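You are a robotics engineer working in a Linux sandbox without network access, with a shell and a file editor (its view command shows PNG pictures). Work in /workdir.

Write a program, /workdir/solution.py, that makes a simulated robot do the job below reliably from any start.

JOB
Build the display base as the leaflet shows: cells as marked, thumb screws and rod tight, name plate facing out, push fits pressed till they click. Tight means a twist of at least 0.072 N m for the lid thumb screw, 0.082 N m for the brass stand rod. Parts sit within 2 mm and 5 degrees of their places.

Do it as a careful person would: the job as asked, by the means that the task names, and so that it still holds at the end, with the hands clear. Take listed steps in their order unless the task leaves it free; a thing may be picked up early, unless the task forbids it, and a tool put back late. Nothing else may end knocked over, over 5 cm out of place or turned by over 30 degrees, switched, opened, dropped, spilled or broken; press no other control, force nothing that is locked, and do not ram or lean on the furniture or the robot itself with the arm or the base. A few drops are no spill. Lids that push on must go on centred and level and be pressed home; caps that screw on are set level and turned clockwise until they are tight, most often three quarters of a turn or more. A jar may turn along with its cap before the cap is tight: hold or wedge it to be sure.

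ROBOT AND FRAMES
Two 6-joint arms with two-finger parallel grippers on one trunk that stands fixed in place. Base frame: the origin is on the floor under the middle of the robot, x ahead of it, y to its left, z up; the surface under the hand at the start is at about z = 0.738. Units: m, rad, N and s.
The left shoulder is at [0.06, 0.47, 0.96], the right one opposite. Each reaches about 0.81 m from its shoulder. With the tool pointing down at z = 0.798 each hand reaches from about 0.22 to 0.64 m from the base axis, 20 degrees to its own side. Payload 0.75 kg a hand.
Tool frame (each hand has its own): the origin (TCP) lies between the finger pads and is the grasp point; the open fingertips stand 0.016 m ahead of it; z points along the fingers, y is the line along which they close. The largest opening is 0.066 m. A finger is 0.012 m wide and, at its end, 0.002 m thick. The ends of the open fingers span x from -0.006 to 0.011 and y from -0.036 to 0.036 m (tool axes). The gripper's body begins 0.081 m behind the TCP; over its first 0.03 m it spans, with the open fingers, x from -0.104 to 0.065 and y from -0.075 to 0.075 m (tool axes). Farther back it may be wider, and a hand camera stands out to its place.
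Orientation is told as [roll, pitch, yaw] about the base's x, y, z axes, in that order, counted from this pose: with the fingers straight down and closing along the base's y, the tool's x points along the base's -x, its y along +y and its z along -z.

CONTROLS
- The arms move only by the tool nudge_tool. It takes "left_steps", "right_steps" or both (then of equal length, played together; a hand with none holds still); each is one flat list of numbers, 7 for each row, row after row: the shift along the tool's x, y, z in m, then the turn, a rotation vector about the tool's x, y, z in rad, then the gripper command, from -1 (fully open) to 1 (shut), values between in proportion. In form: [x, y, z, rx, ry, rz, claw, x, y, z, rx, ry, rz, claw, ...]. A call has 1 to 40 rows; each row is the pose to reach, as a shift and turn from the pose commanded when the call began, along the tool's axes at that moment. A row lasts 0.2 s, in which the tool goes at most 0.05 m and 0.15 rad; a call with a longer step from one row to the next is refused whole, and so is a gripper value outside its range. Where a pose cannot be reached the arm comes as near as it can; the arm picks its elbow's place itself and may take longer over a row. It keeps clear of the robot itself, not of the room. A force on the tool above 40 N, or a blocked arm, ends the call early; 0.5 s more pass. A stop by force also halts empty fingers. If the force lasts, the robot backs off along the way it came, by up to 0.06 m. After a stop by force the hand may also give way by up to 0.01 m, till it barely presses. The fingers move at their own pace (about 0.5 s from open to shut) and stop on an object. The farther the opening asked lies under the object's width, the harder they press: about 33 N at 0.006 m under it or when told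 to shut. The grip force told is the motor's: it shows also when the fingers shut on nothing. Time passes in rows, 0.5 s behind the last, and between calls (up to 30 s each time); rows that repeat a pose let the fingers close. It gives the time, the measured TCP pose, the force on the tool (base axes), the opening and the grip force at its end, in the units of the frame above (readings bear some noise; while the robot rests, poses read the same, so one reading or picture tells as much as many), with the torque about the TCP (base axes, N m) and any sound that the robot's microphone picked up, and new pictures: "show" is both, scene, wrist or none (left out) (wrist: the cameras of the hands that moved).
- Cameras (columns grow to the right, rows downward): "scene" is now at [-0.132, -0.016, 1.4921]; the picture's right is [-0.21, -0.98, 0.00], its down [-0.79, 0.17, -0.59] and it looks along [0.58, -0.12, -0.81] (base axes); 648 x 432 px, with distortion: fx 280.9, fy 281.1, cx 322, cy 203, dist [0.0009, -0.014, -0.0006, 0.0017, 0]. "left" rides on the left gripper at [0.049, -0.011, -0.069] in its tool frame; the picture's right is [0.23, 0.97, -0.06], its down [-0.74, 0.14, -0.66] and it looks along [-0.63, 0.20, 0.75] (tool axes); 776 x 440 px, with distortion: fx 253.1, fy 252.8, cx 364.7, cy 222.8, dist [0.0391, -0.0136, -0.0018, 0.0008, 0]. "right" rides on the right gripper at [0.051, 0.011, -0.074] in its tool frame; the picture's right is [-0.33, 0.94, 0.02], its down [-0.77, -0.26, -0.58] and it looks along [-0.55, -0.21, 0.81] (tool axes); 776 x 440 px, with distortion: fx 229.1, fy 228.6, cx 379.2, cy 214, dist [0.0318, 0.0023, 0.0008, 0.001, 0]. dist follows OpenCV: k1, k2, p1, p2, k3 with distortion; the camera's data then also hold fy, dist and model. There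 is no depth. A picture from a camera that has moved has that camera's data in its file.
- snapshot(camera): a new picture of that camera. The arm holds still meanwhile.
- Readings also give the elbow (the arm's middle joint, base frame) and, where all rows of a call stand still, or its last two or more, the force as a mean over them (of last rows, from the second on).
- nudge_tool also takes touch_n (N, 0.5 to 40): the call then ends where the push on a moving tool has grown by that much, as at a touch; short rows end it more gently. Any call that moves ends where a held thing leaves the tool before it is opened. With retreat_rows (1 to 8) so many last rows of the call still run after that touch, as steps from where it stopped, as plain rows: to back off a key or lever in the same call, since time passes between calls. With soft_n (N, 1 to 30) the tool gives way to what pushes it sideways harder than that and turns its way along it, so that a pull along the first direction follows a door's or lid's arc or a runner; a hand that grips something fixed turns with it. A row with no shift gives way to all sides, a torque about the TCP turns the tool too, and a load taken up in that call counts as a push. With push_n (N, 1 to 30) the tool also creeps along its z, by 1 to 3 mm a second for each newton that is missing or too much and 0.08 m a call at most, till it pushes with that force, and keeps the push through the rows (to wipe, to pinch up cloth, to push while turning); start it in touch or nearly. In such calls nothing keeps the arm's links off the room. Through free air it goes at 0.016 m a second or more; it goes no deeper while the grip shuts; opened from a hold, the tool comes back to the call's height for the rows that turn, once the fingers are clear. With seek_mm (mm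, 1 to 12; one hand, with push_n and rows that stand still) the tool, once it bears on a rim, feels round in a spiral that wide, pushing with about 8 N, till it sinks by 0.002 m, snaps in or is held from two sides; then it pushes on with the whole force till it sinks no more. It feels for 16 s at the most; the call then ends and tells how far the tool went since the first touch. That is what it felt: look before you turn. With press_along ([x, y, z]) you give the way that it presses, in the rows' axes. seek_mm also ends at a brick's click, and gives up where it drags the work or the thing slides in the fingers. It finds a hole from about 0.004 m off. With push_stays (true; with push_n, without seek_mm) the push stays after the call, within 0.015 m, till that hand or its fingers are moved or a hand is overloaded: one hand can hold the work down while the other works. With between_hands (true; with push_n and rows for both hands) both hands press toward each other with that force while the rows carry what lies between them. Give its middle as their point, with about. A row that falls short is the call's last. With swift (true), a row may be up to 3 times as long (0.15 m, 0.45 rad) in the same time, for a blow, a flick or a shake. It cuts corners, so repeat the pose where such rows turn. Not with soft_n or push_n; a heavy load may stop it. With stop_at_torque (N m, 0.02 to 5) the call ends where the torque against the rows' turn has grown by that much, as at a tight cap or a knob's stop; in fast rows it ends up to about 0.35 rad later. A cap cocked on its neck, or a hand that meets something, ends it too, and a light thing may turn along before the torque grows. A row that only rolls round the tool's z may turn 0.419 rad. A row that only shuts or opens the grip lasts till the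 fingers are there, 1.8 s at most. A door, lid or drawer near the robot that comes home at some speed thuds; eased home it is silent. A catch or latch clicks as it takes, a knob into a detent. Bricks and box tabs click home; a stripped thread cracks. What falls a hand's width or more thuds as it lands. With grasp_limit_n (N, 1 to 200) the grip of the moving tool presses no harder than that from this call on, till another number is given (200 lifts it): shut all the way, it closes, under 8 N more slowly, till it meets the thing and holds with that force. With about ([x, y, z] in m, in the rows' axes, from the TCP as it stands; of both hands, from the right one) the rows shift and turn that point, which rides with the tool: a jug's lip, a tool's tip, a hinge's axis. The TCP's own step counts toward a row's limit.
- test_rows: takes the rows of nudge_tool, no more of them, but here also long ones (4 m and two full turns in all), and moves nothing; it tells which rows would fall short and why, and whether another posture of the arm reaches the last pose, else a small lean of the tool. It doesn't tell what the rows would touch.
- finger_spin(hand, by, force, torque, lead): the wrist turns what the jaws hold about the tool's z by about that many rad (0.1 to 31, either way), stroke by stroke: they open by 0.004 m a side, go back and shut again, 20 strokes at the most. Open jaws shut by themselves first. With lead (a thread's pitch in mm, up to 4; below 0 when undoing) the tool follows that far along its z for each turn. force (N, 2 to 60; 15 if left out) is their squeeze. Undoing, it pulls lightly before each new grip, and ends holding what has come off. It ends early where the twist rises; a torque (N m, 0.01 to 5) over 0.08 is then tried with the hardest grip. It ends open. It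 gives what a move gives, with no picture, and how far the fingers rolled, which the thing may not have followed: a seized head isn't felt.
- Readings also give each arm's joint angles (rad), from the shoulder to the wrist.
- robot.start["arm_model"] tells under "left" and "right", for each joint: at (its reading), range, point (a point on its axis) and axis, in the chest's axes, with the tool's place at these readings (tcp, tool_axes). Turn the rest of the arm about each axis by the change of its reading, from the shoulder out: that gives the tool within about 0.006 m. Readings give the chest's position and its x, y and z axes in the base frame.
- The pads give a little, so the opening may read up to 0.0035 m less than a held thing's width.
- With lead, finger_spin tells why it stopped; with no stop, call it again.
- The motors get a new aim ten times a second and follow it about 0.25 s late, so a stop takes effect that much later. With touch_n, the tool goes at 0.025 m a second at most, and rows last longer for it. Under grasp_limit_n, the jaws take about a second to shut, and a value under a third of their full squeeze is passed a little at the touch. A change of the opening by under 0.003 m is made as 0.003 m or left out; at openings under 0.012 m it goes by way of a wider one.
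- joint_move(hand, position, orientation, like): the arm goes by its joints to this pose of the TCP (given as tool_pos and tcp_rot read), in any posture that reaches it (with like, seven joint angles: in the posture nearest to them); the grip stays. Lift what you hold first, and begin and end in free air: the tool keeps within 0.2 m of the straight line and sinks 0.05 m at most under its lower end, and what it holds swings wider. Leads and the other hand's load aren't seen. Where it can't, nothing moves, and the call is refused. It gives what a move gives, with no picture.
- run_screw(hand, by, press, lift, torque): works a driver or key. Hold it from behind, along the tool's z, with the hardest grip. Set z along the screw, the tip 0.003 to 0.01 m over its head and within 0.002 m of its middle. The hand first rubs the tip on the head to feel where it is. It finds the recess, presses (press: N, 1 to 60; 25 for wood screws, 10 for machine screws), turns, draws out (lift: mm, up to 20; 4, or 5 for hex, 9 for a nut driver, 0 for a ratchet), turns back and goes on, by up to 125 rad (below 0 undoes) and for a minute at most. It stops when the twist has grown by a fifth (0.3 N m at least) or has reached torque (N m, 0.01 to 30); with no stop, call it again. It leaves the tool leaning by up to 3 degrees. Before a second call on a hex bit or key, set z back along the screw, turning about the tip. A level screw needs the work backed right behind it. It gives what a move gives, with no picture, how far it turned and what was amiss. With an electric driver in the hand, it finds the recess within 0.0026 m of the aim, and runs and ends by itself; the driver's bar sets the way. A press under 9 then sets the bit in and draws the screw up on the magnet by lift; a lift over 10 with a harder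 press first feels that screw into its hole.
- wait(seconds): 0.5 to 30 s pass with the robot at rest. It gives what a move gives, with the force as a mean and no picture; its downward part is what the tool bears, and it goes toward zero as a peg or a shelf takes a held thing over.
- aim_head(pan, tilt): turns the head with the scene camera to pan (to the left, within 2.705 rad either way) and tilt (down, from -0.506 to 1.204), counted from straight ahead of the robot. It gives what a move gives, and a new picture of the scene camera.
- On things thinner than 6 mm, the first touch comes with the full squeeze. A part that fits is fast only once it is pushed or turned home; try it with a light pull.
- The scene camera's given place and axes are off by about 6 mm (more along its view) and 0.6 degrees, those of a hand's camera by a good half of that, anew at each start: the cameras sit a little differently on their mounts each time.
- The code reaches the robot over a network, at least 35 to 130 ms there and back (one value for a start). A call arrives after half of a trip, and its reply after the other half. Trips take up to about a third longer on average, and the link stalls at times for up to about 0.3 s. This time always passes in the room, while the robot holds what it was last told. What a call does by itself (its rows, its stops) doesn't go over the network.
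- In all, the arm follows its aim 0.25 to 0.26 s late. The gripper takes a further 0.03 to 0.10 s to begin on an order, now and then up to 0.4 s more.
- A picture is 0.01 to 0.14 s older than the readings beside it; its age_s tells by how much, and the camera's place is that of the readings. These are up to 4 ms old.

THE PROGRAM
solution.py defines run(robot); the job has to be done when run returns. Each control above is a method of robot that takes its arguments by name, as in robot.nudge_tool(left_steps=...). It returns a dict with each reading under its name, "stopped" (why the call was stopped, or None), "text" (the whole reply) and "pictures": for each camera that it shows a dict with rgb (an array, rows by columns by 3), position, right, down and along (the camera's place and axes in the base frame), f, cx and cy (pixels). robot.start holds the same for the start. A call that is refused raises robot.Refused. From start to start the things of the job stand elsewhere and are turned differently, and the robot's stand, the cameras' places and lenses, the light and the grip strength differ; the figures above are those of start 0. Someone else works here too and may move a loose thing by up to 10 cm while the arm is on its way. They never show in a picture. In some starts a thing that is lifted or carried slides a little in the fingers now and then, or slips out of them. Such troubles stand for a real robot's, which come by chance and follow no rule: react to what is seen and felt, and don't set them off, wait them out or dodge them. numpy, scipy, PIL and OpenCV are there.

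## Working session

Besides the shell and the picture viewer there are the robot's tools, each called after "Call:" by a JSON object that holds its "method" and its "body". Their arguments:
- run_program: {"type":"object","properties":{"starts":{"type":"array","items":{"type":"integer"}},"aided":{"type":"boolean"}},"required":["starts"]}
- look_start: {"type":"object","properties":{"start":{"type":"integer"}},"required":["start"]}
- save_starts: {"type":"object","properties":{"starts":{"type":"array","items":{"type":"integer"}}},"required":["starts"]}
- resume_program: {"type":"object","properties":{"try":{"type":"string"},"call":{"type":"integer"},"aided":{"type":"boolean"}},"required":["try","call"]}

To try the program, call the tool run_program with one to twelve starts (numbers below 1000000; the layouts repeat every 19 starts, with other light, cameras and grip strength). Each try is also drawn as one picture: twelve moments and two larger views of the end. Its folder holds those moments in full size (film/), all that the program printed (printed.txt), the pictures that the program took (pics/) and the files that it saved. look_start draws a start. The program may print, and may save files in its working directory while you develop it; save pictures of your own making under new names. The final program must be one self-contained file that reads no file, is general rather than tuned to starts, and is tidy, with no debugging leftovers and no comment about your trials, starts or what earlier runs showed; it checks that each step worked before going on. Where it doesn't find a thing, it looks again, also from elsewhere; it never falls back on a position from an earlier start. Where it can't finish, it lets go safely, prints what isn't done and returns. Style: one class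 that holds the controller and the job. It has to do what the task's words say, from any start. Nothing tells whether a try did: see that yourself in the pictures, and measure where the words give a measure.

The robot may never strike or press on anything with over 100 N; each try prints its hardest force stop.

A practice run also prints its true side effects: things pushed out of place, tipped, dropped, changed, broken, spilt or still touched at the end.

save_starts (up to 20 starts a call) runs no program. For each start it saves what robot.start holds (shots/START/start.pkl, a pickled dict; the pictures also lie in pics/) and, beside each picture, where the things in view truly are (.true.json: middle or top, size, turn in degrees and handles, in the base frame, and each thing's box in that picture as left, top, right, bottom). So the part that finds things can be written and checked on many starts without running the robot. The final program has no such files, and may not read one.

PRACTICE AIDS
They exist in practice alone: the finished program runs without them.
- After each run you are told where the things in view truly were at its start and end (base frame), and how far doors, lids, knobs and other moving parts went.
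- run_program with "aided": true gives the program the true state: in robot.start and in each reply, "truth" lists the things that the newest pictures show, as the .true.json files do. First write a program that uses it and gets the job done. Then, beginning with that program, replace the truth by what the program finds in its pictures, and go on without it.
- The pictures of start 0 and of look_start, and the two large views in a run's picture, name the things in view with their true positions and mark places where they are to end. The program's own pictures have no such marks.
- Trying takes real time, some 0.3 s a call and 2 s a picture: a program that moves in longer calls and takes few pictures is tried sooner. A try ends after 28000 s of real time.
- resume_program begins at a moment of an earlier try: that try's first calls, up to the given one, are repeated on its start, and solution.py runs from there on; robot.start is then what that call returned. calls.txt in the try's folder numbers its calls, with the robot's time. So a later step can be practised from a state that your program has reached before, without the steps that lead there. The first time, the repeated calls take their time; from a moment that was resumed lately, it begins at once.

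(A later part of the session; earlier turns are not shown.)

View /workdir/tmp/a.png

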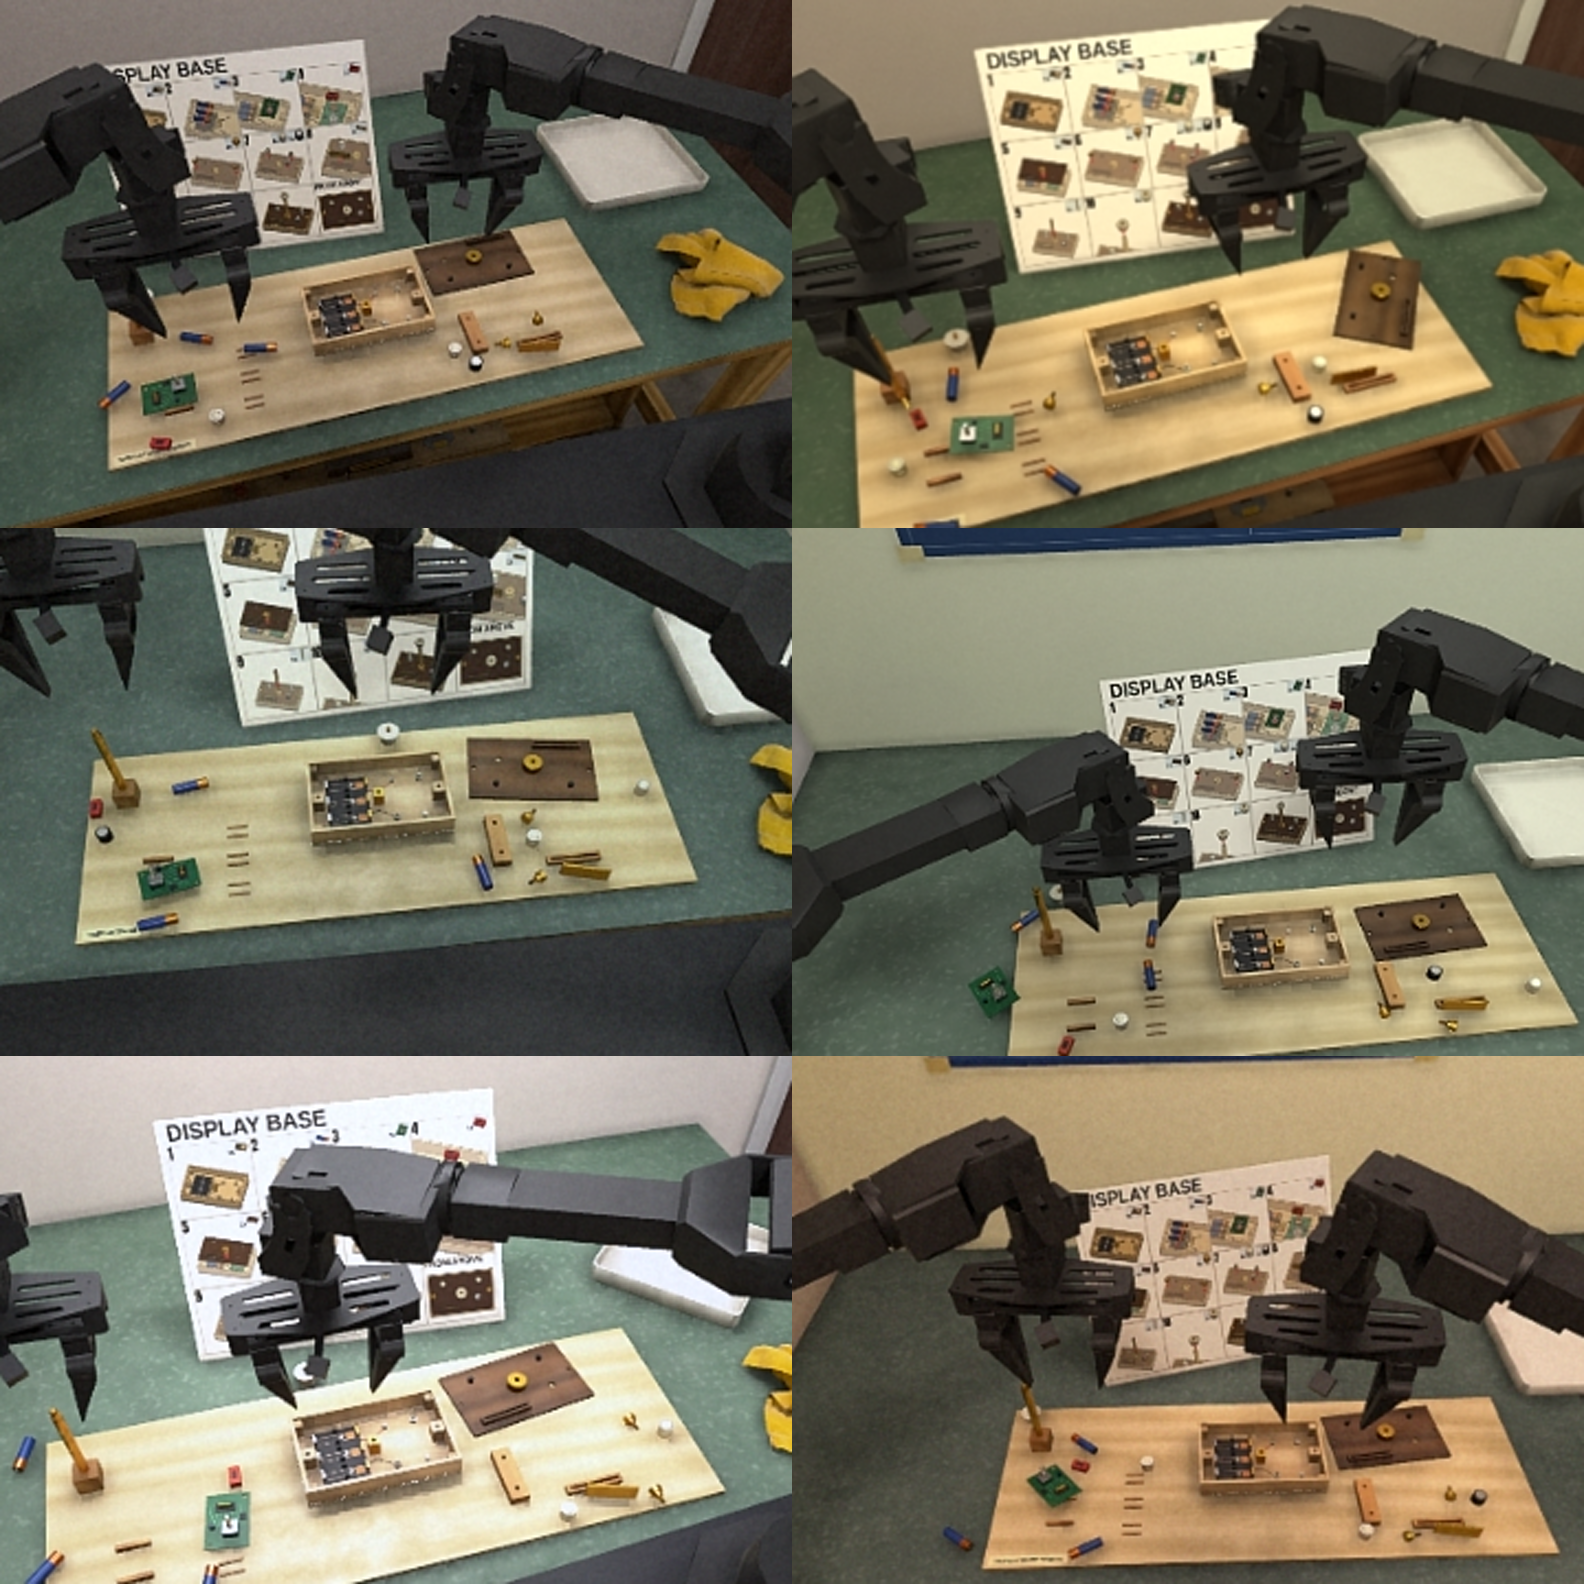

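```bash
cd /workdir; python3 - <<'E'
import json,pickle,cv2,numpy as np,collections
D=collections.defaultdict(list)
for i in range(20):
    seen={}
    for c in ['scene','left','right']:
        for t in json.load(open(f'shots/{i}/pics/000_{c}.true.json'))['things']:
            seen[(t['name'],tuple(t['centre']))]=t
    for t in seen.values(): D[t['name']].append((i,t))
for n,l in D.items():
    print(n, set(k for i,t in l for k in t))
    print('  '+' | '.join(f"{i}: {t['centre'][0]*1000:.0f},{t['centre'][1]*1000:.0f},{t['centre'][2]*1000:.0f} y{t['yaw']:.0f} t{t['tilt']}"+(f" s{t['size'][0]}" if 'base board' in n else '') for i,t in l))
E
```

```text
base lid {'centre', 'name', 'box', 'size', 'foot_top_z', 'tilt', 'yaw'}
  0: 566,-283,755 y95 t0 | 1: 526,-435,752 y-28 t0 | 2: 473,-264,752 y83 t0 | 3: 468,-391,750 y-86 t0 | 4: 475,-379,751 y-85 t0 | 5: 534,-235,760 y-78 t0 | 6: 487,-394,752 y-75 t0 | 7: 537,-292,749 y-79 t0 | 8: 482,-447,761 y-105 t0 | 9: 446,-296,751 y-67 t0 | 10: 480,-356,758 y-129 t0 | 11: 455,-342,761 y86 t0 | 12: 513,-306,762 y-82 t0 | 13: 520,-252,765 y83 t0 | 14: 513,-303,752 y77 t0 | 15: 565,-319,760 y-128 t0 | 16: 545,-311,756 y-82 t0 | 17: 520,-345,760 y-86 t0 | 18: 549,-299,755 y-81 t0 | 19: 566,-283,755 y95 t0
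name plate {'centre', 'name', 'box', 'size', 'foot_top_z', 'tilt', 'yaw'}
  0: 368,-329,758 y82 t0 | 1: 393,-345,755 y89 t0 | 2: 300,-295,755 y76 t0 | 3: 318,-405,753 y84 t0 | 4: 285,-415,754 y68 t0 | 5: 363,-309,763 y85 t0 | 6: 334,-414,755 y97 t0 | 7: 357,-325,752 y89 t0 | 8: 321,-398,764 y102 t0 | 9: 300,-259,754 y91 t0 | 10: 362,-378,761 y93 t0 | 11: 306,-305,764 y84 t0 | 12: 357,-319,765 y78 t0 | 13: 349,-269,768 y93 t0 | 14: 383,-323,755 y77 t0 | 15: 382,-236,763 y88 t0 | 16: 356,-321,759 y86 t0 | 17: 363,-371,763 y94 t0 | 18: 373,-355,758 y86 t0 | 19: 368,-329,758 y82 t0
battery cell {'centre', 'name', 'box', 'size', 'foot_top_z', 'tilt', 'yaw'}
  0: 412,286,753 y133 t11 | 0: 491,169,753 y-112 t11 | 0: 453,76,754 y-96 t3 | 1: 300,183,750 y81 t11 | 1: 328,39,750 y40 t11 | 1: 504,157,750 y-6 t11 | 2: 484,189,751 y-78 t0 | 2: 315,-172,751 y9 t0 | 2: 283,220,751 y-80 t0 | 3: 413,17,751 y5 t34 | 3: 490,10,748 y171 t11 | 3: 534,201,748 y132 t11 | 4: 314,43,749 y-21 t11 | 4: 568,227,740 y160 t0 | 4: 389,207,749 y-47 t11 | 5: 312,190,758 y122 t11 | 5: 494,224,758 y55 t11 | 5: 322,369,750 y-121 t177 | 6: 437,219,742 y-173 t0 | 6: 447,93,750 y113 t11 | 6: 303,2,750 y-138 t33 | 7: 349,171,747 y68 t0 | 7: 449,160,747 y-153 t0 | 7: 488,272,747 y-175 t0 | 8: 287,91,759 y-126 t11 | 8: 344,42,759 y-141 t101 | 8: 474,72,759 y76 t11 | 9: 443,238,749 y176 t11 | 9: 395,339,749 y23 t11 | 9: 348,125,750 y-104 t179 | 10: 342,210,756 y47 t11 | 10: 397,226,756 y-91 t11 | 10: 415,69,756 y87 t169 | 11: 439,262,759 y-145 t0 | 11: 364,133,759 y-10 t0 | 11: 459,158,759 y97 t0 | 12: 538,272,760 y-41 t11 | 12: 419,283,760 y168 t11 | 12: 476,268,760 y69 t11 | 13: 311,127,763 y-106 t6 | 13: 486,183,763 y44 t11 | 13: 297,233,763 y105 t11 | 14: 319,164,750 y-66 t11 | 14: 450,60,752 y-60 t49 | 14: 330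,31,750 y163 t43 | 15: 527,202,758 y176 t11 | 15: 417,286,758 y-59 t11 | 15: 514,383,750 y3 t0 | 16: 389,297,754 y-159 t11 | 16: 584,294,754 y71 t11 | 16: 394,99,755 y-40 t104 | 17: 432,144,758 y-20 t11 | 17: 405,69,761 y-1 t11 | 17: 291,215,758 y-116 t11 | 18: 308,151,753 y-80 t0 | 18: 302,237,753 y166 t0 | 18: 465,189,753 y-31 t0 | 19: 412,286,753 y133 t11 | 19: 491,169,753 y-112 t11 | 19: 453,76,754 y-96 t3
dimmer board {'centre', 'name', 'box', 'size', 'foot_top_z', 'tilt', 'yaw'}
  0: 397,209,770 y6 t0 | 1: 415,124,764 y174 t7 | 2: 345,210,765 y-165 t11 | 3: 415,239,753 y-59 t7 | 4: 391,9,760 y-102 t0 | 5: 416,254,772 y134 t7 | 6: 353,184,759 y-46 t0 | 7: 408,318,756 y16 t0 | 8: 380,151,772 y-166 t7 | 9: 359,264,764 y-116 t8 | 10: 501,78,764 y80 t0 | 11: 428,57,769 y-119 t4 | 12: 387,156,774 y-27 t7 | 13: 482,366,772 y-117 t13 | 14: 365,236,759 y109 t0 | 15: 619,373,762 y95 t9 | 16: 517,163,763 y-168 t0 | 17: 484,274,766 y-114 t12 | 18: 375,248,762 y33 t0 | 19: 397,209,770 y6 t0
flasher module {'centre', 'name', 'box', 'size', 'foot_top_z', 'tilt', 'yaw'}
  0: 321,220,752 y-106 t0 | 1: 458,201,748 y-162 t0 | 2: 460,311,749 y-179 t0 | 3: 312,132,747 y158 t0 | 4: 448,-11,747 y174 t0 | 5: 452,222,757 y75 t0 | 6: 506,100,748 y118 t0 | 7: 420,86,745 y-58 t0 | 8: 550,228,749 y-34 t0 | 9: 258,204,748 y8 t0 | 10: 510,136,754 y162 t0 | 11: 612,270,749 y-3 t0 | 12: 396,57,759 y-80 t0 | 13: 374,306,762 y-157 t0 | 14: 414,274,748 y-61 t0 | 15: 413,345,756 y8 t0 | 16: 489,273,752 y-179 t0 | 17: 313,104,756 y38 t0 | 18: 501,287,752 y166 t0 | 19: 321,220,752 y-106 t0
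lid thumb screw {'centre', 'name', 'box', 'size', 'foot_top_z', 'tilt', 'yaw'}
  0: 426,-347,754 y75 t90 | 0: 388,-277,754 y176 t90 | 1: 403,-234,751 y10 t90 | 1: 449,37,751 y66 t90 | 2: 395,-247,751 y-31 t90 | 2: 298,-235,751 y99 t90 | 3: 326,-295,749 y100 t90 | 3: 295,-374,749 y154 t90 | 4: 370,-489,750 y96 t90 | 4: 264,-465,750 y93 t90 | 5: 430,-313,759 y83 t90 | 5: 355,-250,759 y13 t90 | 6: 358,-486,751 y-134 t90 | 6: 302,-437,751 y168 t90 | 7: 340,-236,748 y113 t90 | 7: 419,-257,748 y0 t90 | 8: 411,0,760 y0 t90 | 8: 353,-367,760 y-167 t90 | 9: 383,-362,750 y125 t90 | 9: 261,-232,750 y1 t90 | 10: 498,-471,757 y90 t90 | 10: 336,-371,757 y153 t90 | 11: 356,-316,760 y-109 t90 | 11: 288,-252,760 y57 t90 | 12: 311,-248,761 y82 t90 | 12: 391,-414,761 y-67 t90 | 13: 366,-369,764 y5 t90 | 13: 382,-224,764 y-20 t90 | 14: 432,-410,751 y-80 t90 | 14: 325,-366,751 y57 t90 | 15: 426,-244,759 y65 t90 | 15: 538,-133,759 y60 t90 | 16: 318,-103,755 y141 t90 | 16: 422,-303,755 y170 t90 | 17: 393,-323,759 y148 t90 | 17: 340,-312,759 y109 t90 | 18: 342,-210,754 y168 t90 | 18: 460,-365,754 y-32 t90 | 19: 426,-347,754 y75 t90 | 19: 388,-277,754 y176 t90
dimmer cap {'centre', 'name', 'box', 'size', 'foot_top_z', 'tilt', 'yaw'}
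  0: 360,-229,754 y39 t0 | 1: 348,-278,750 y-39 t0 | 2: 416,296,751 y100 t0 | 3: 378,-384,749 y122 t0 | 4: 331,141,749 y-113 t0 | 5: 423,-351,759 y180 t0 | 6: 351,-349,751 y59 t0 | 7: 586,342,739 y-8 t0 | 8: 478,207,754 y-178 t89 | 9: 548,348,742 y62 t0 | 10: 458,161,756 y-27 t0 | 11: 297,-369,759 y102 t0 | 12: 312,-328,761 y117 t0 | 13: 327,-143,764 y140 t0 | 14: 344,-291,751 y126 t0 | 15: 422,-292,759 y46 t0 | 16: 525,328,746 y22 t0 | 17: 332,224,759 y-164 t0 | 18: 321,32,754 y-21 t0 | 19: 360,-229,754 y39 t0
uplight lamp {'centre', 'name', 'box', 'size', 'foot_top_z', 'tilt', 'yaw'}
  0: 389,-205,757 y86 t0 | 0: 344,143,757 y-126 t0 | 1: 390,225,753 y-26 t0 | 1: 422,-309,753 y-29 t0 | 2: 423,-400,754 y-128 t0 | 2: 357,-243,754 y-92 t0 | 3: 340,59,752 y159 t0 | 3: 343,-513,752 y-32 t0 | 4: 348,-522,752 y116 t0 | 4: 277,-356,752 y-154 t0 | 5: 356,-187,762 y-179 t0 | 5: 458,123,762 y-22 t0 | 6: 348,82,753 y71 t0 | 6: 384,-380,753 y150 t0 | 7: 393,-146,750 y-127 t0 | 7: 462,-373,750 y-66 t0 | 8: 370,-395,763 y38 t0 | 8: 368,-488,763 y150 t0 | 9: 442,-184,753 y-153 t0 | 9: 403,-188,753 y-166 t0 | 10: 342,-276,759 y173 t0 | 10: 388,-487,759 y13 t0 | 11: 358,-387,762 y-151 t0 | 11: 337,262,762 y-145 t0 | 12: 349,-264,764 y-82 t0 | 12: 514,213,764 y12 t0 | 13: 326,-317,767 y-111 t0 | 13: 440,110,767 y-120 t0 | 14: 411,-268,753 y-16 t0 | 14: 472,103,753 y-53 t0 | 15: 405,229,761 y137 t0 | 15: 363,-294,761 y-49 t0 | 16: 422,-401,757 y-124 t0 | 16: 339,-219,757 y121 t0 | 17: 337,-352,762 y22 t0 | 17: 409,-384,762 y159 t0 | 18: 354,-295,757 y-162 t0 | 18: 485,-402,757 y-167 t0 | 19: 389,-205,757 y86 t0 | 19: 344,143,757 y-126 t0
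brass stand rod {'centre', 'name', 'box', 'size', 'foot_top_z', 'tilt', 'yaw'}
  0: 516,249,814 y124 t0 | 1: 486,216,809 y-72 t0 | 2: 474,271,809 y-89 t0 | 3: 484,157,807 y-89 t0 | 4: 497,151,808 y-93 t0 | 5: 493,289,818 y-85 t0 | 6: 500,132,808 y-90 t0 | 7: 534,272,808 y70 t0 | 8: 482,144,817 y-89 t0 | 9: 444,293,807 y-89 t0 | 10: 505,187,814 y-87 t0 | 11: 518,225,817 y27 t0 | 12: 532,237,820 y17 t0 | 13: 482,309,823 y-87 t0 | 14: 534,219,809 y8 t3 | 15: 595,295,816 y-95 t0 | 16: 527,260,815 y-89 t0 | 17: 487,213,819 y-86 t0 | 18: 479,241,812 y-104 t0 | 19: 516,249,814 y124 t0
hull mount {'centre', 'name', 'box', 'size', 'foot_top_z', 'tilt', 'yaw'}
  0: 584,249,760 y-144 t0 | 1: 573,148,756 y-174 t0 | 2: 544,-78,757 y-19 t0 | 3: 587,150,746 y-95 t0 | 4: 582,-130,747 y-149 t0 | 5: 545,315,765 y72 t0 | 6: 560,-134,756 y22 t0 | 7: 586,54,754 y21 t0 | 8: 589,-45,757 y-77 t0 | 9: 518,105,756 y-173 t0 | 10: 618,-77,754 y4 t0 | 11: 594,12,757 y18 t0 | 12: 573,-190,767 y97 t0 | 13: 597,30,761 y-54 t0 | 14: 610,62,748 y-32 t0 | 15: 627,56,764 y-91 t0 | 16: 626,150,751 y118 t0 | 17: 574,11,765 y120 t0 | 18: 516,152,760 y-67 t0 | 19: 584,249,760 y-144 t0
display base box {'centre', 'name', 'box', 'size', 'foot_top_z', 'tilt', 'yaw'}
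  0: 488,-90,763 y-86 t0 | 1: 484,-115,760 y-86 t0 | 2: 434,-55,760 y-89 t0 | 3: 440,-171,758 y-89 t0 | 4: 432,-176,758 y-93 t0 | 5: 473,-45,768 y-85 t0 | 6: 456,-187,759 y-90 t0 | 7: 492,-67,757 y-89 t0 | 8: 441,-178,769 y-89 t0 | 9: 406,-29,759 y-89 t0 | 10: 473,-137,765 y-87 t0 | 11: 440,-89,768 y-96 t0 | 12: 468,-91,770 y-93 t0 | 13: 452,-26,773 y-87 t0 | 14: 469,-100,760 y-90 t0 | 15: 522,-20,767 y-95 t0 | 16: 483,-80,764 y-89 t0 | 17: 462,-125,768 y-86 t0 | 18: 470,-87,763 y-83 t0 | 19: 488,-90,763 y-86 t0
display base board {'centre', 'name', 'box', 'size', 'foot_top_z', 'tilt', 'yaw'}
  0: 469,-91,755 y-86 t0 s0.781 | 1: 464,-117,752 y-86 t0 s0.789 | 2: 416,-56,752 y-89 t0 s0.754 | 3: 421,-172,750 y-89 t0 s0.761 | 4: 413,-175,751 y-93 t0 s0.764 | 5: 454,-46,760 y-85 t0 s0.767 | 6: 437,-188,752 y-90 t0 s0.74 | 7: 472,-68,749 y-89 t0 s0.784 | 8: 423,-178,761 y-89 t0 s0.746 | 9: 387,-29,751 y-89 t0 s0.743 | 10: 454,-138,758 y-87 t0 s0.747 | 11: 421,-87,761 y-96 t0 s0.744 | 12: 449,-90,762 y-93 t0 s0.767 | 13: 433,-27,765 y-87 t0 s0.773 | 14: 450,-100,752 y-90 t0 s0.758 | 15: 504,-19,760 y-95 t0 s0.742 | 16: 463,-80,756 y-89 t0 s0.786 | 17: 443,-126,760 y-86 t0 s0.779 | 18: 451,-89,755 y-83 t0 s0.753 | 19: 469,-91,755 y-86 t0 s0.781
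```

```bash
cd /workdir; cat > solution.py <<'E'
import numpy as np, pickle, os, sys, time
from scipy.spatial.transform import Rotation as Rot
R0=np.diag([-1.,1,-1])
def Rof(rpy): return Rot.from_euler('xyz',rpy).as_matrix()@R0
def run(robot):
    print(os.getcwd(), os.cpu_count(), [a for a in dir(robot) if not a.startswith('_')])
    log=[]
    def jm(h,p,rpy):
        try:
            r=robot.joint_move(hand=h,position=list(p),orientation=list(rpy))
            print('JM',h,p,rpy,'->',r[h+'_tool_pos'],r[h+'_tcp_rot'],r[h+'_wrist_force'],r['clock'],r['stopped'])
            return r
        except robot.Refused as e: print('refused',h,p,rpy,e)
    def snap(c):
        r=robot.snapshot(camera=c); log.append(r); return r
    r=jm('left',[0.3,0.5,1.0],[0,0,0]); print(r['text'])
    jm('right',[0.3,-0.6,1.0],[0,0,0])
    r=snap('scene'); print(r['text'], r.keys())
    for z in (0.97,0.89,0.82):
        for y in (0.17,0.07,-0.03,-0.09):
            h='left' if y>0 else 'right'
            if y==-0.03: jm('left',[0.4,0.4,1.0],[0,0,0])
            jm(h,[0.615+(z-0.82)*0.2,y,z],[0,-0.6,0])
            snap(h)
        jm('right',[0.4,-0.4,1.0],[0,0,0])
    jm('right',[0.488,-0.09,0.86],[0,0,0]); snap('right')
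    jm('right',[0.488,-0.09,0.82],[0,0.3,0]); snap('right')
    jm('right',[0.488,-0.13,0.81],[0,0.2,0]); snap('right')
    jm('right',[0.488,-0.05,0.81],[0,0.2,0]); snap('right')
    jm('right',[0.56,-0.28,0.83],[0,0.2,0]); snap('right')
    jm('right',[0.38,-0.25,0.81],[0,0,0]); snap('right')
    jm('right',[0.38,-0.33,0.81],[0,0,0]); snap('right')
    jm('right',[0.4,-0.4,1.0],[0,0,0])
    jm('left',[0.39,0.21,0.95],[0,0,0])
    jm('left',[0.39,0.21,0.83],[0,0,0]); snap('left')
    jm('left',[0.32,0.22,0.80],[0,0,0]); snap('left')
    jm('left',[0.45,0.076,0.80],[0,0,0]); snap('left')
    pickle.dump(log,open('log.pkl','wb'))
E
```

```text
(no output)
```

Call:
{"method": "run_program", "body": {"starts": [0], "aided": true}}

```text
start 0: the program ran to its end; ended at 45 s after 55 calls; force stops 0; side effects: none; picture: runs/003_start0/film.png
truly, at the start (base frame, m): base lid middle [0.566, -0.283, 0.755], turned 95.0 degrees; name plate middle [0.368, -0.329, 0.758], turned 82.0 degrees; battery cell middle [0.412, 0.286, 0.753], turned 133.0 degrees; battery cell middle [0.491, 0.169, 0.753], turned -112.0 degrees; battery cell middle [0.453, 0.076, 0.754], turned -96.0 degrees; dimmer board middle [0.397, 0.209, 0.77], turned 6.0 degrees; flasher module middle [0.321, 0.22, 0.752], turned -106.0 degrees; lid thumb screw middle [0.426, -0.347, 0.754], turned 75.0 degrees; lid thumb screw middle [0.388, -0.277, 0.754], turned 176.0 degrees; dimmer cap middle [0.36, -0.229, 0.754], turned 39.0 degrees; uplight lamp middle [0.389, -0.205, 0.757], turned 86.0 degrees; uplight lamp middle [0.344, 0.143, 0.757], turned -126.0 degrees; brass stand rod middle [0.516, 0.249, 0.814], turned 124.0 degrees; hull mount middle [0.584, 0.249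, 0.76], turned -144.0 degrees; display base box middle [0.488, -0.09, 0.763], turned -86.0 degrees; display base board middle [0.469, -0.091, 0.755], turned -86.0 degrees
truly, at the end (base frame, m): base lid middle [0.566, -0.283, 0.755], turned 95.0 degrees; name plate middle [0.368, -0.329, 0.758], turned 82.0 degrees; battery cell middle [0.412, 0.286, 0.753], turned 133.0 degrees; battery cell middle [0.491, 0.169, 0.753], turned -112.0 degrees; battery cell middle [0.453, 0.076, 0.754], turned -96.0 degrees; dimmer board middle [0.397, 0.209, 0.77], turned 6.0 degrees; flasher module middle [0.321, 0.22, 0.752], turned -106.0 degrees; lid thumb screw middle [0.426, -0.347, 0.754], turned 75.0 degrees; lid thumb screw middle [0.388, -0.277, 0.754], turned 176.0 degrees; dimmer cap middle [0.36, -0.229, 0.754], turned 39.0 degrees; uplight lamp middle [0.389, -0.205, 0.757], turned 86.0 degrees; uplight lamp middle [0.344, 0.143, 0.757], turned -126.0 degrees; brass stand rod middle [0.516, 0.249, 0.814], turned 124.0 degrees; hull mount middle [0.584, 0.249, 0.76], turned -144.0 degrees; display base box middle [0.488, -0.09, 0.763], turned -86.0 degrees; display base board middle [0.469, -0.091, 0.755], turned -86.0 degrees
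[0, -0.6, 0] it found no way there; nothing moved
JM left [0.4, 0.4, 1.0] [0, 0, 0] -> [0.4018, 0.3994, 0.9926] [0.011, 0.016, 0.002] [5.0, -1.4, 0.5] 14.6 None
refused right [0.629, -0.03, 0.89] [0, -0.6, 0] it found no way there; nothing moved
JM right [0.629, -0.09, 0.89] [0, -0.6, 0] -> [0.6257, -0.091, 0.8781] [-0.016, -0.574, 0.014] [-8.5, -6.1, -0.2] 17.1 None
JM right [0.4, -0.4, 1.0] [0, 0, 0] -> [0.401, -0.3995, 0.9921] [-0.009, 0.017, -0.004] [4.4, 1.9, -0.2] 19.4 None
JM left [0.615, 0.17, 0.82] [0, -0.6, 0] -> [0.6084, 0.1727, 0.809] [0.023, -0.571, -0.012] [-6.5, 5.0, 1.4] 21.2 None
JM left [0.615, 0.07, 0.82] [0, -0.6, 0] -> [0.6107, 0.0714, 0.8083] [0.018, -0.585, -0.012] [-10.1, 8.7, 1.3] 22.8 None
JM left [0.4, 0.4, 1.0] [0, 0, 0] -> [0.4024, 0.3997, 0.9922] [0.011, 0.019, 0.002] [5.5, -1.6, 0.7] 25.1 None
refused right [0.615, -0.03, 0.82] [0, -0.6, 0] it found no way there; nothing moved
JM right [0.615, -0.09, 0.82] [0, -0.6, 0] -> [0.6095, -0.0926, 0.8085] [-0.014, -0.576, 0.005] [-7.3, -7.0, 1.2] 27.3 None
JM right [0.4, -0.4, 1.0] [0, 0, 0] -> [0.4016, -0.4001, 0.992] [-0.005, 0.019, 0.002] [5.1, 1.2, 0.3] 29.4 None
JM right [0.488, -0.09, 0.86] [0, 0, 0] -> [0.4846, -0.0926, 0.8516] [-0.011, 0.012, 0.007] [-7.1, -6.0, 0.4] 31.3 None
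refused right [0.488, -0.09, 0.82] [0, 0.3, 0] it found no way there; nothing moved
JM right [0.488, -0.13, 0.81] [0, 0.2, 0] -> [0.4903, -0.1341, 0.8056] [-0.01, 0.199, -0.016] [-1.1, -0.9, 1.0] 32.5 None
refused right [0.488, -0.05, 0.81] [0, 0.2, 0] it found no way there; nothing moved
JM right [0.56, -0.28, 0.83] [0, 0.2, 0] -> [0.5577, -0.2878, 0.8083] [-0.014, 0.234, -0.022] [10.6, 3.6, -3.1] 33.9 None
JM right [0.38, -0.25, 0.81] [0, 0, 0] -> [0.3765, -0.2532, 0.7994] [-0.014, 0.028, -0.002] [4.9, 2.4, -3.2] 36.0 None
JM right [0.38, -0.33, 0.81] [0, 0, 0] -> [0.3763, -0.3309, 0.8014] [-0.009, 0.026, -0.005] [4.8, 2.4, -1.9] 37.1 None
JM right [0.4, -0.4, 1.0] [0, 0, 0] -> [0.3975, -0.3991, 0.988] [-0.003, 0.033, -0.002] [1.5, 0.3, -2.1] 38.7 None
JM left [0.39, 0.21, 0.95] [0, 0, 0] -> [0.3857, 0.2135, 0.9441] [0.019, 0.019, -0.002] [-4.3, 4.4, -0.6] 40.0 None
JM left [0.39, 0.21, 0.83] [0, 0, 0] -> [0.3892, 0.2111, 0.8286] [0.009, 0.005, -0.002] [1.1, -0.5, 2.6] 41.2 None
JM left [0.32, 0.22, 0.8] [0, 0, 0] -> [0.3177, 0.2235, 0.7909] [0.023, 0.021, -0.002] [3.6, -4.3, -2.9] 42.4 None
JM left [0.45, 0.076, 0.8] [0, 0, 0] -> [0.447, 0.0809, 0.7913] [0.017, 0.014, 0.0] [-6.7, 7.1, 1.4] 44.4 None
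```

```bash
cd /workdir; ls runs/003_start0 runs/003_start0/pics runs/003_start0/film; head -70 runs/003_start0/printed.txt; head -10 runs/003_start0/calls.txt
```

```text
runs/003_start0:
calls.txt
film
film.png
log.pkl
pics
printed.txt
solution.py

runs/003_start0/film:
00_0s.png
01_4s.png
02_4s.png
03_11s.png
04_17s.png
05_23s.png
06_23s.png
07_29s.png
08_36s.png
09_41s.png
10_41s.png
11_45s.png

runs/003_start0/pics:
000_left.json
000_left.png
000_right.json
000_right.png
000_scene.json
000_scene.png
003_scene.json
003_scene.png
005_left.json
005_left.png
007_left.json
007_left.png
010_right.json
010_right.png
012_right.json
012_right.png
016_left.json
016_left.png
018_left.json
018_left.png
021_right.json
021_right.png
024_right.json
024_right.png
027_left.json
027_left.png
030_left.json
030_left.png
033_right.json
033_right.png
035_right.json
035_right.png
039_right.json
039_right.png
041_right.json
041_right.png
043_right.json
043_right.png
045_right.json
045_right.png
047_right.json
047_right.png
050_right.json
050_right.png
052_right.json
052_right.png
057_left.json
057_left.png
059_left.json
059_left.png
061_left.json
061_left.png
/workdir/runs/003_start0 2 ['Refused', 'start']
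JM left [0.3, 0.5, 1.0] [0, 0, 0] -> [0.3, 0.5, 0.9971] [-0.002, 0.019, -0.004] [4.7, 0.7, 2.3] 2.1 None
clock: 2.1
left_tool_pos: [0.3, 0.5, 0.9971]
left_tcp_rot: [-0.002, 0.019, -0.004]
left_wrist_force: [4.7, 0.7, 2.3]
left_moment: [0.03, 0.15, 0.03]
left_width: 0.0659
left_grip_force: 0.1
left_joint angles: [-0.124, -0.351, 0.0, 2.142, 0.0, 1.372, -0.127]
left_elbow: [0.013, 0.464, 1.262]
right_tool_pos: [0.3729, -0.1873, 1.0179]
right_tcp_rot: [-0.012, 0.012, 0.003]
right_wrist_force: [-1.0, -0.7, -0.2]
right_moment: [-0.01, 0.0, -0.01]
right_width: 0.0659
right_grip_force: 0.1
right_joint angles: [0.735, 0.227, 0.0, 1.414, 0.0, 1.518, 0.731]
right_elbow: [0.1532, -0.3861, 1.239]
chest position: [0.0002, 0.0001, 0.9601]
chest axes: [[1.0, 0.0001, 0.0], [-0.0001, 1.0, 0.0], [0.0, 0.0, 1.0]]
head pan, tilt: [-0.209, 0.942]
JM right [0.3, -0.6, 1.0] [0, 0, 0] -> [0.3004, -0.5988, 0.9951] [0.011, 0.017, 0.002] [4.0, -2.1, 1.0] 4.2 None
taken dict_keys(['stopped', 'text', 'taken', 'truth', 'pictures'])
JM left [0.645, 0.17, 0.97] [0, -0.6, 0] -> [0.6415, 0.1713, 0.9574] [0.016, -0.574, -0.009] [-10.5, 6.5, -1.5] 6.7 None
refused left [0.645, 0.07, 0.97] [0, -0.6, 0] it found no way there; nothing moved
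JM left [0.4, 0.4, 1.0] [0, 0, 0] -> [0.402, 0.3993, 0.992] [0.01, 0.017, 0.0] [7.0, -1.8, 0.5] 9.0 None
refused right [0.645, -0.03, 0.97] [0, -0.6, 0] it found no way there; nothing moved
refused right [0.645, -0.09, 0.97] [0, -0.6, 0] it found no way there; nothing moved
JM right [0.4, -0.4, 1.0] [0, 0, 0] -> [0.3969, -0.4011, 0.9951] [-0.003, 0.012, 0.003] [-4.1, -1.5, -2.1] 10.9 None
JM left [0.629, 0.17, 0.89] [0, -0.6, 0] -> [0.6232, 0.1708, 0.8788] [0.018, -0.572, -0.007] [-7.9, 5.0, 0.5] 12.6 None
refused left [0.629, 0.07, 0.89] [0, -0.6, 0] it found no way there; nothing moved
JM left [0.4, 0.4, 1.0] [0, 0, 0] -> [0.4018, 0.3994, 0.9926] [0.011, 0.016, 0.002] [5.0, -1.4, 0.5] 14.6 None
refused right [0.629, -0.03, 0.89] [0, -0.6, 0] it found no way there; nothing moved
JM right [0.629, -0.09, 0.89] [0, -0.6, 0] -> [0.6257, -0.091, 0.8781] [-0.016, -0.574, 0.014] [-8.5, -6.1, -0.2] 17.1 None
JM right [0.4, -0.4, 1.0] [0, 0, 0] -> [0.401, -0.3995, 0.9921] [-0.009, 0.017, -0.004] [4.4, 1.9, -0.2] 19.4 None
JM left [0.615, 0.17, 0.82] [0, -0.6, 0] -> [0.6084, 0.1727, 0.809] [0.023, -0.571, -0.012] [-6.5, 5.0, 1.4] 21.2 None
JM left [0.615, 0.07, 0.82] [0, -0.6, 0] -> [0.6107, 0.0714, 0.8083] [0.018, -0.585, -0.012] [-10.1, 8.7, 1.3] 22.8 None
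JM left [0.4, 0.4, 1.0] [0, 0, 0] -> [0.4024, 0.3997, 0.9922] [0.011, 0.019, 0.002] [5.5, -1.6, 0.7] 25.1 None
refused right [0.615, -0.03, 0.82] [0, -0.6, 0] it found no way there; nothing moved
JM right [0.615, -0.09, 0.82] [0, -0.6, 0] -> [0.6095, -0.0926, 0.8085] [-0.014, -0.576, 0.005] [-7.3, -7.0, 1.2] 27.3 None
JM right [0.4, -0.4, 1.0] [0, 0, 0] -> [0.4016, -0.4001, 0.992] [-0.005, 0.019, 0.002] [5.1, 1.2, 0.3] 29.4 None
JM right [0.488, -0.09, 0.86] [0, 0, 0] -> [0.4846, -0.0926, 0.8516] [-0.011, 0.012, 0.007] [-7.1, -6.0, 0.4] 31.3 None
refused right [0.488, -0.09, 0.82] [0, 0.3, 0] it found no way there; nothing moved
JM right [0.488, -0.13, 0.81] [0, 0.2, 0] -> [0.4903, -0.1341, 0.8056] [-0.01, 0.199, -0.016] [-1.1, -0.9, 1.0] 32.5 None
refused right [0.488, -0.05, 0.81] [0, 0.2, 0] it found no way there; nothing moved
JM right [0.56, -0.28, 0.83] [0, 0.2, 0] -> [0.5577, -0.2878, 0.8083] [-0.014, 0.234, -0.022] [10.6, 3.6, -3.1] 33.9 None
JM right [0.38, -0.25, 0.81] [0, 0, 0] -> [0.3765, -0.2532, 0.7994] [-0.014, 0.028, -0.002] [4.9, 2.4, -3.2] 36.0 None
JM right [0.38, -0.33, 0.81] [0, 0, 0] -> [0.3763, -0.3309, 0.8014] [-0.009, 0.026, -0.005] [4.8, 2.4, -1.9] 37.1 None
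JM right [0.4, -0.4, 1.0] [0, 0, 0] -> [0.3975, -0.3991, 0.988] [-0.003, 0.033, -0.002] [1.5, 0.3, -2.1] 38.7 None
JM left [0.39, 0.21, 0.95] [0, 0, 0] -> [0.3857, 0.2135, 0.9441] [0.019, 0.019, -0.002] [-4.3, 4.4, -0.6] 40.0 None
JM left [0.39, 0.21, 0.83] [0, 0, 0] -> [0.3892, 0.2111, 0.8286] [0.009, 0.005, -0.002] [1.1, -0.5, 2.6] 41.2 None
JM left [0.32, 0.22, 0.8] [0, 0, 0] -> [0.3177, 0.2235, 0.7909] [0.023, 0.021, -0.002] [3.6, -4.3, -2.9] 42.4 None
JM left [0.45, 0.076, 0.8] [0, 0, 0] -> [0.447, 0.0809, 0.7913] [0.017, 0.014, 0.0] [-6.7, 7.1, 1.4] 44.4 None
1 2.1 s joint_move
2 4.2 s joint_move
3 4.3 s snapshot
4 6.7 s joint_move
5 6.8 s snapshot
6 7.0 s snapshot
7 9.0 s joint_move
8 9.2 s snapshot
9 9.3 s snapshot
10 10.9 s joint_move
```

View /workdir/runs/003_start0/film.png

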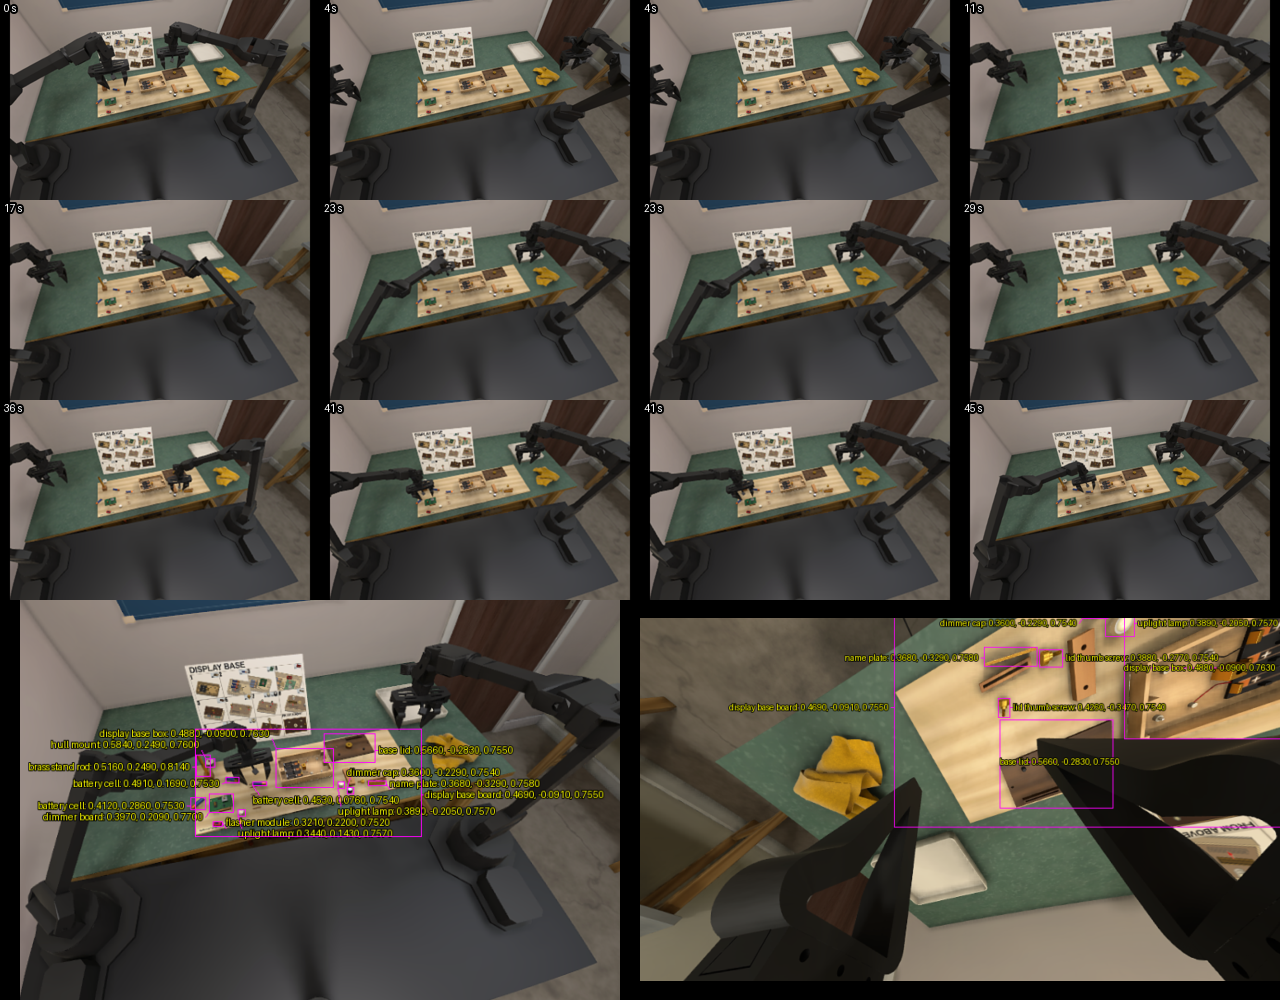

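```bash
cd /workdir; cat > mont.py <<'E'
import sys,cv2,numpy as np
def mont(files,out,cols=2,sc=1.0,rot=True,crop=None):
    ims=[]
    for f in files:
        im=cv2.imread(f) if isinstance(f,str) else f
        if crop: im=im[crop[1]:crop[3],crop[0]:crop[2]]
        if rot: im=im[::-1,::-1]
        im=cv2.resize(np.ascontiguousarray(im),None,fx=sc,fy=sc,interpolation=cv2.INTER_CUBIC if sc>1 else cv2.INTER_AREA)
        if isinstance(f,str): cv2.putText(im,f.split('/')[-1][:-4],(3,14),0,0.5,(0,255,255),1)
        ims.append(im)
    h=max(i.shape[0] for i in ims);w=max(i.shape[1] for i in ims)
    rows=(len(ims)+cols-1)//cols
    M=np.zeros((rows*h,cols*w,3),np.uint8)
    for k,i in enumerate(ims): M[k//cols*h:k//cols*h+i.shape[0],k%cols*w:k%cols*w+i.shape[1]]=i
    cv2.imwrite(out,M)
if __name__=='__main__':
    import argparse
    a=argparse.ArgumentParser();a.add_argument('f',nargs='+');a.add_argument('-o',default='/workdir/tmp/a.png');a.add_argument('-c',type=int,default=2);a.add_argument('-s',type=float,default=1);a.add_argument('-n',action='store_true');a.add_argument('-k',default=None)
    a=a.parse_args();mont(a.f,a.o,a.c,a.s,not a.n,[int(v) for v in a.k.split(',')] if a.k else None)
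E
cd runs/003_start0/pics; python3 /workdir/mont.py 005_left.png 016_left.png 024_right.png 027_left.png 030_left.png 035_right.png -s 1.2
```

```text
(no output)
```

View /workdir/tmp/a.png

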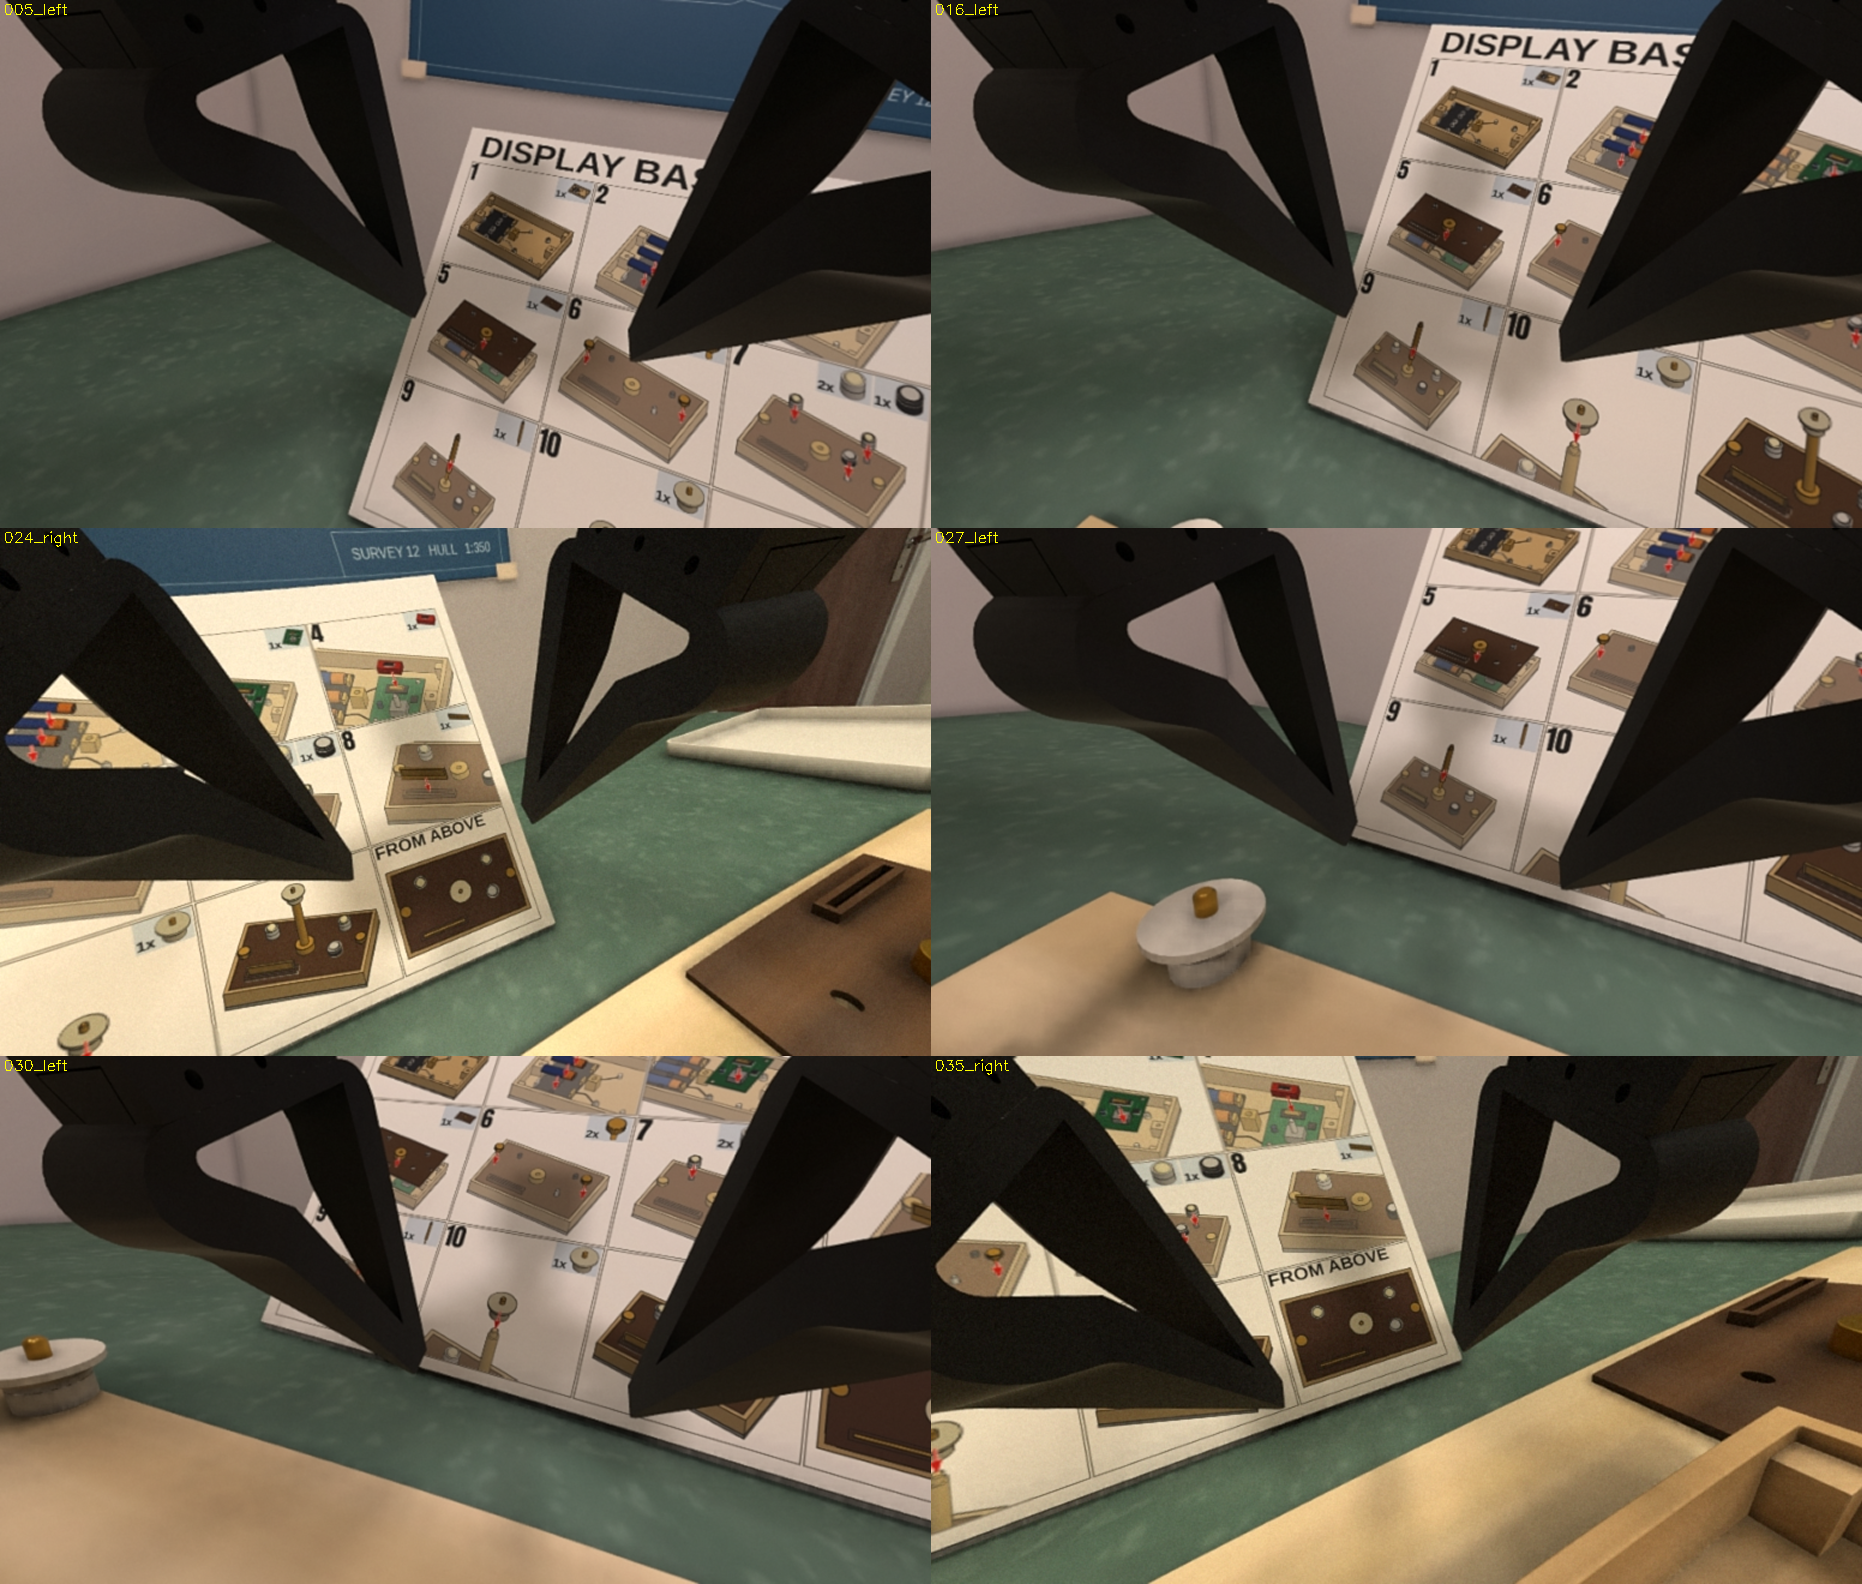

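```bash
cd /workdir/runs/003_start0/pics; python3 /workdir/mont.py 039_right.png 043_right.png 047_right.png 050_right.png 052_right.png 057_left.png 059_left.png 061_left.png -s 1.25
```

```text
(no output)
```

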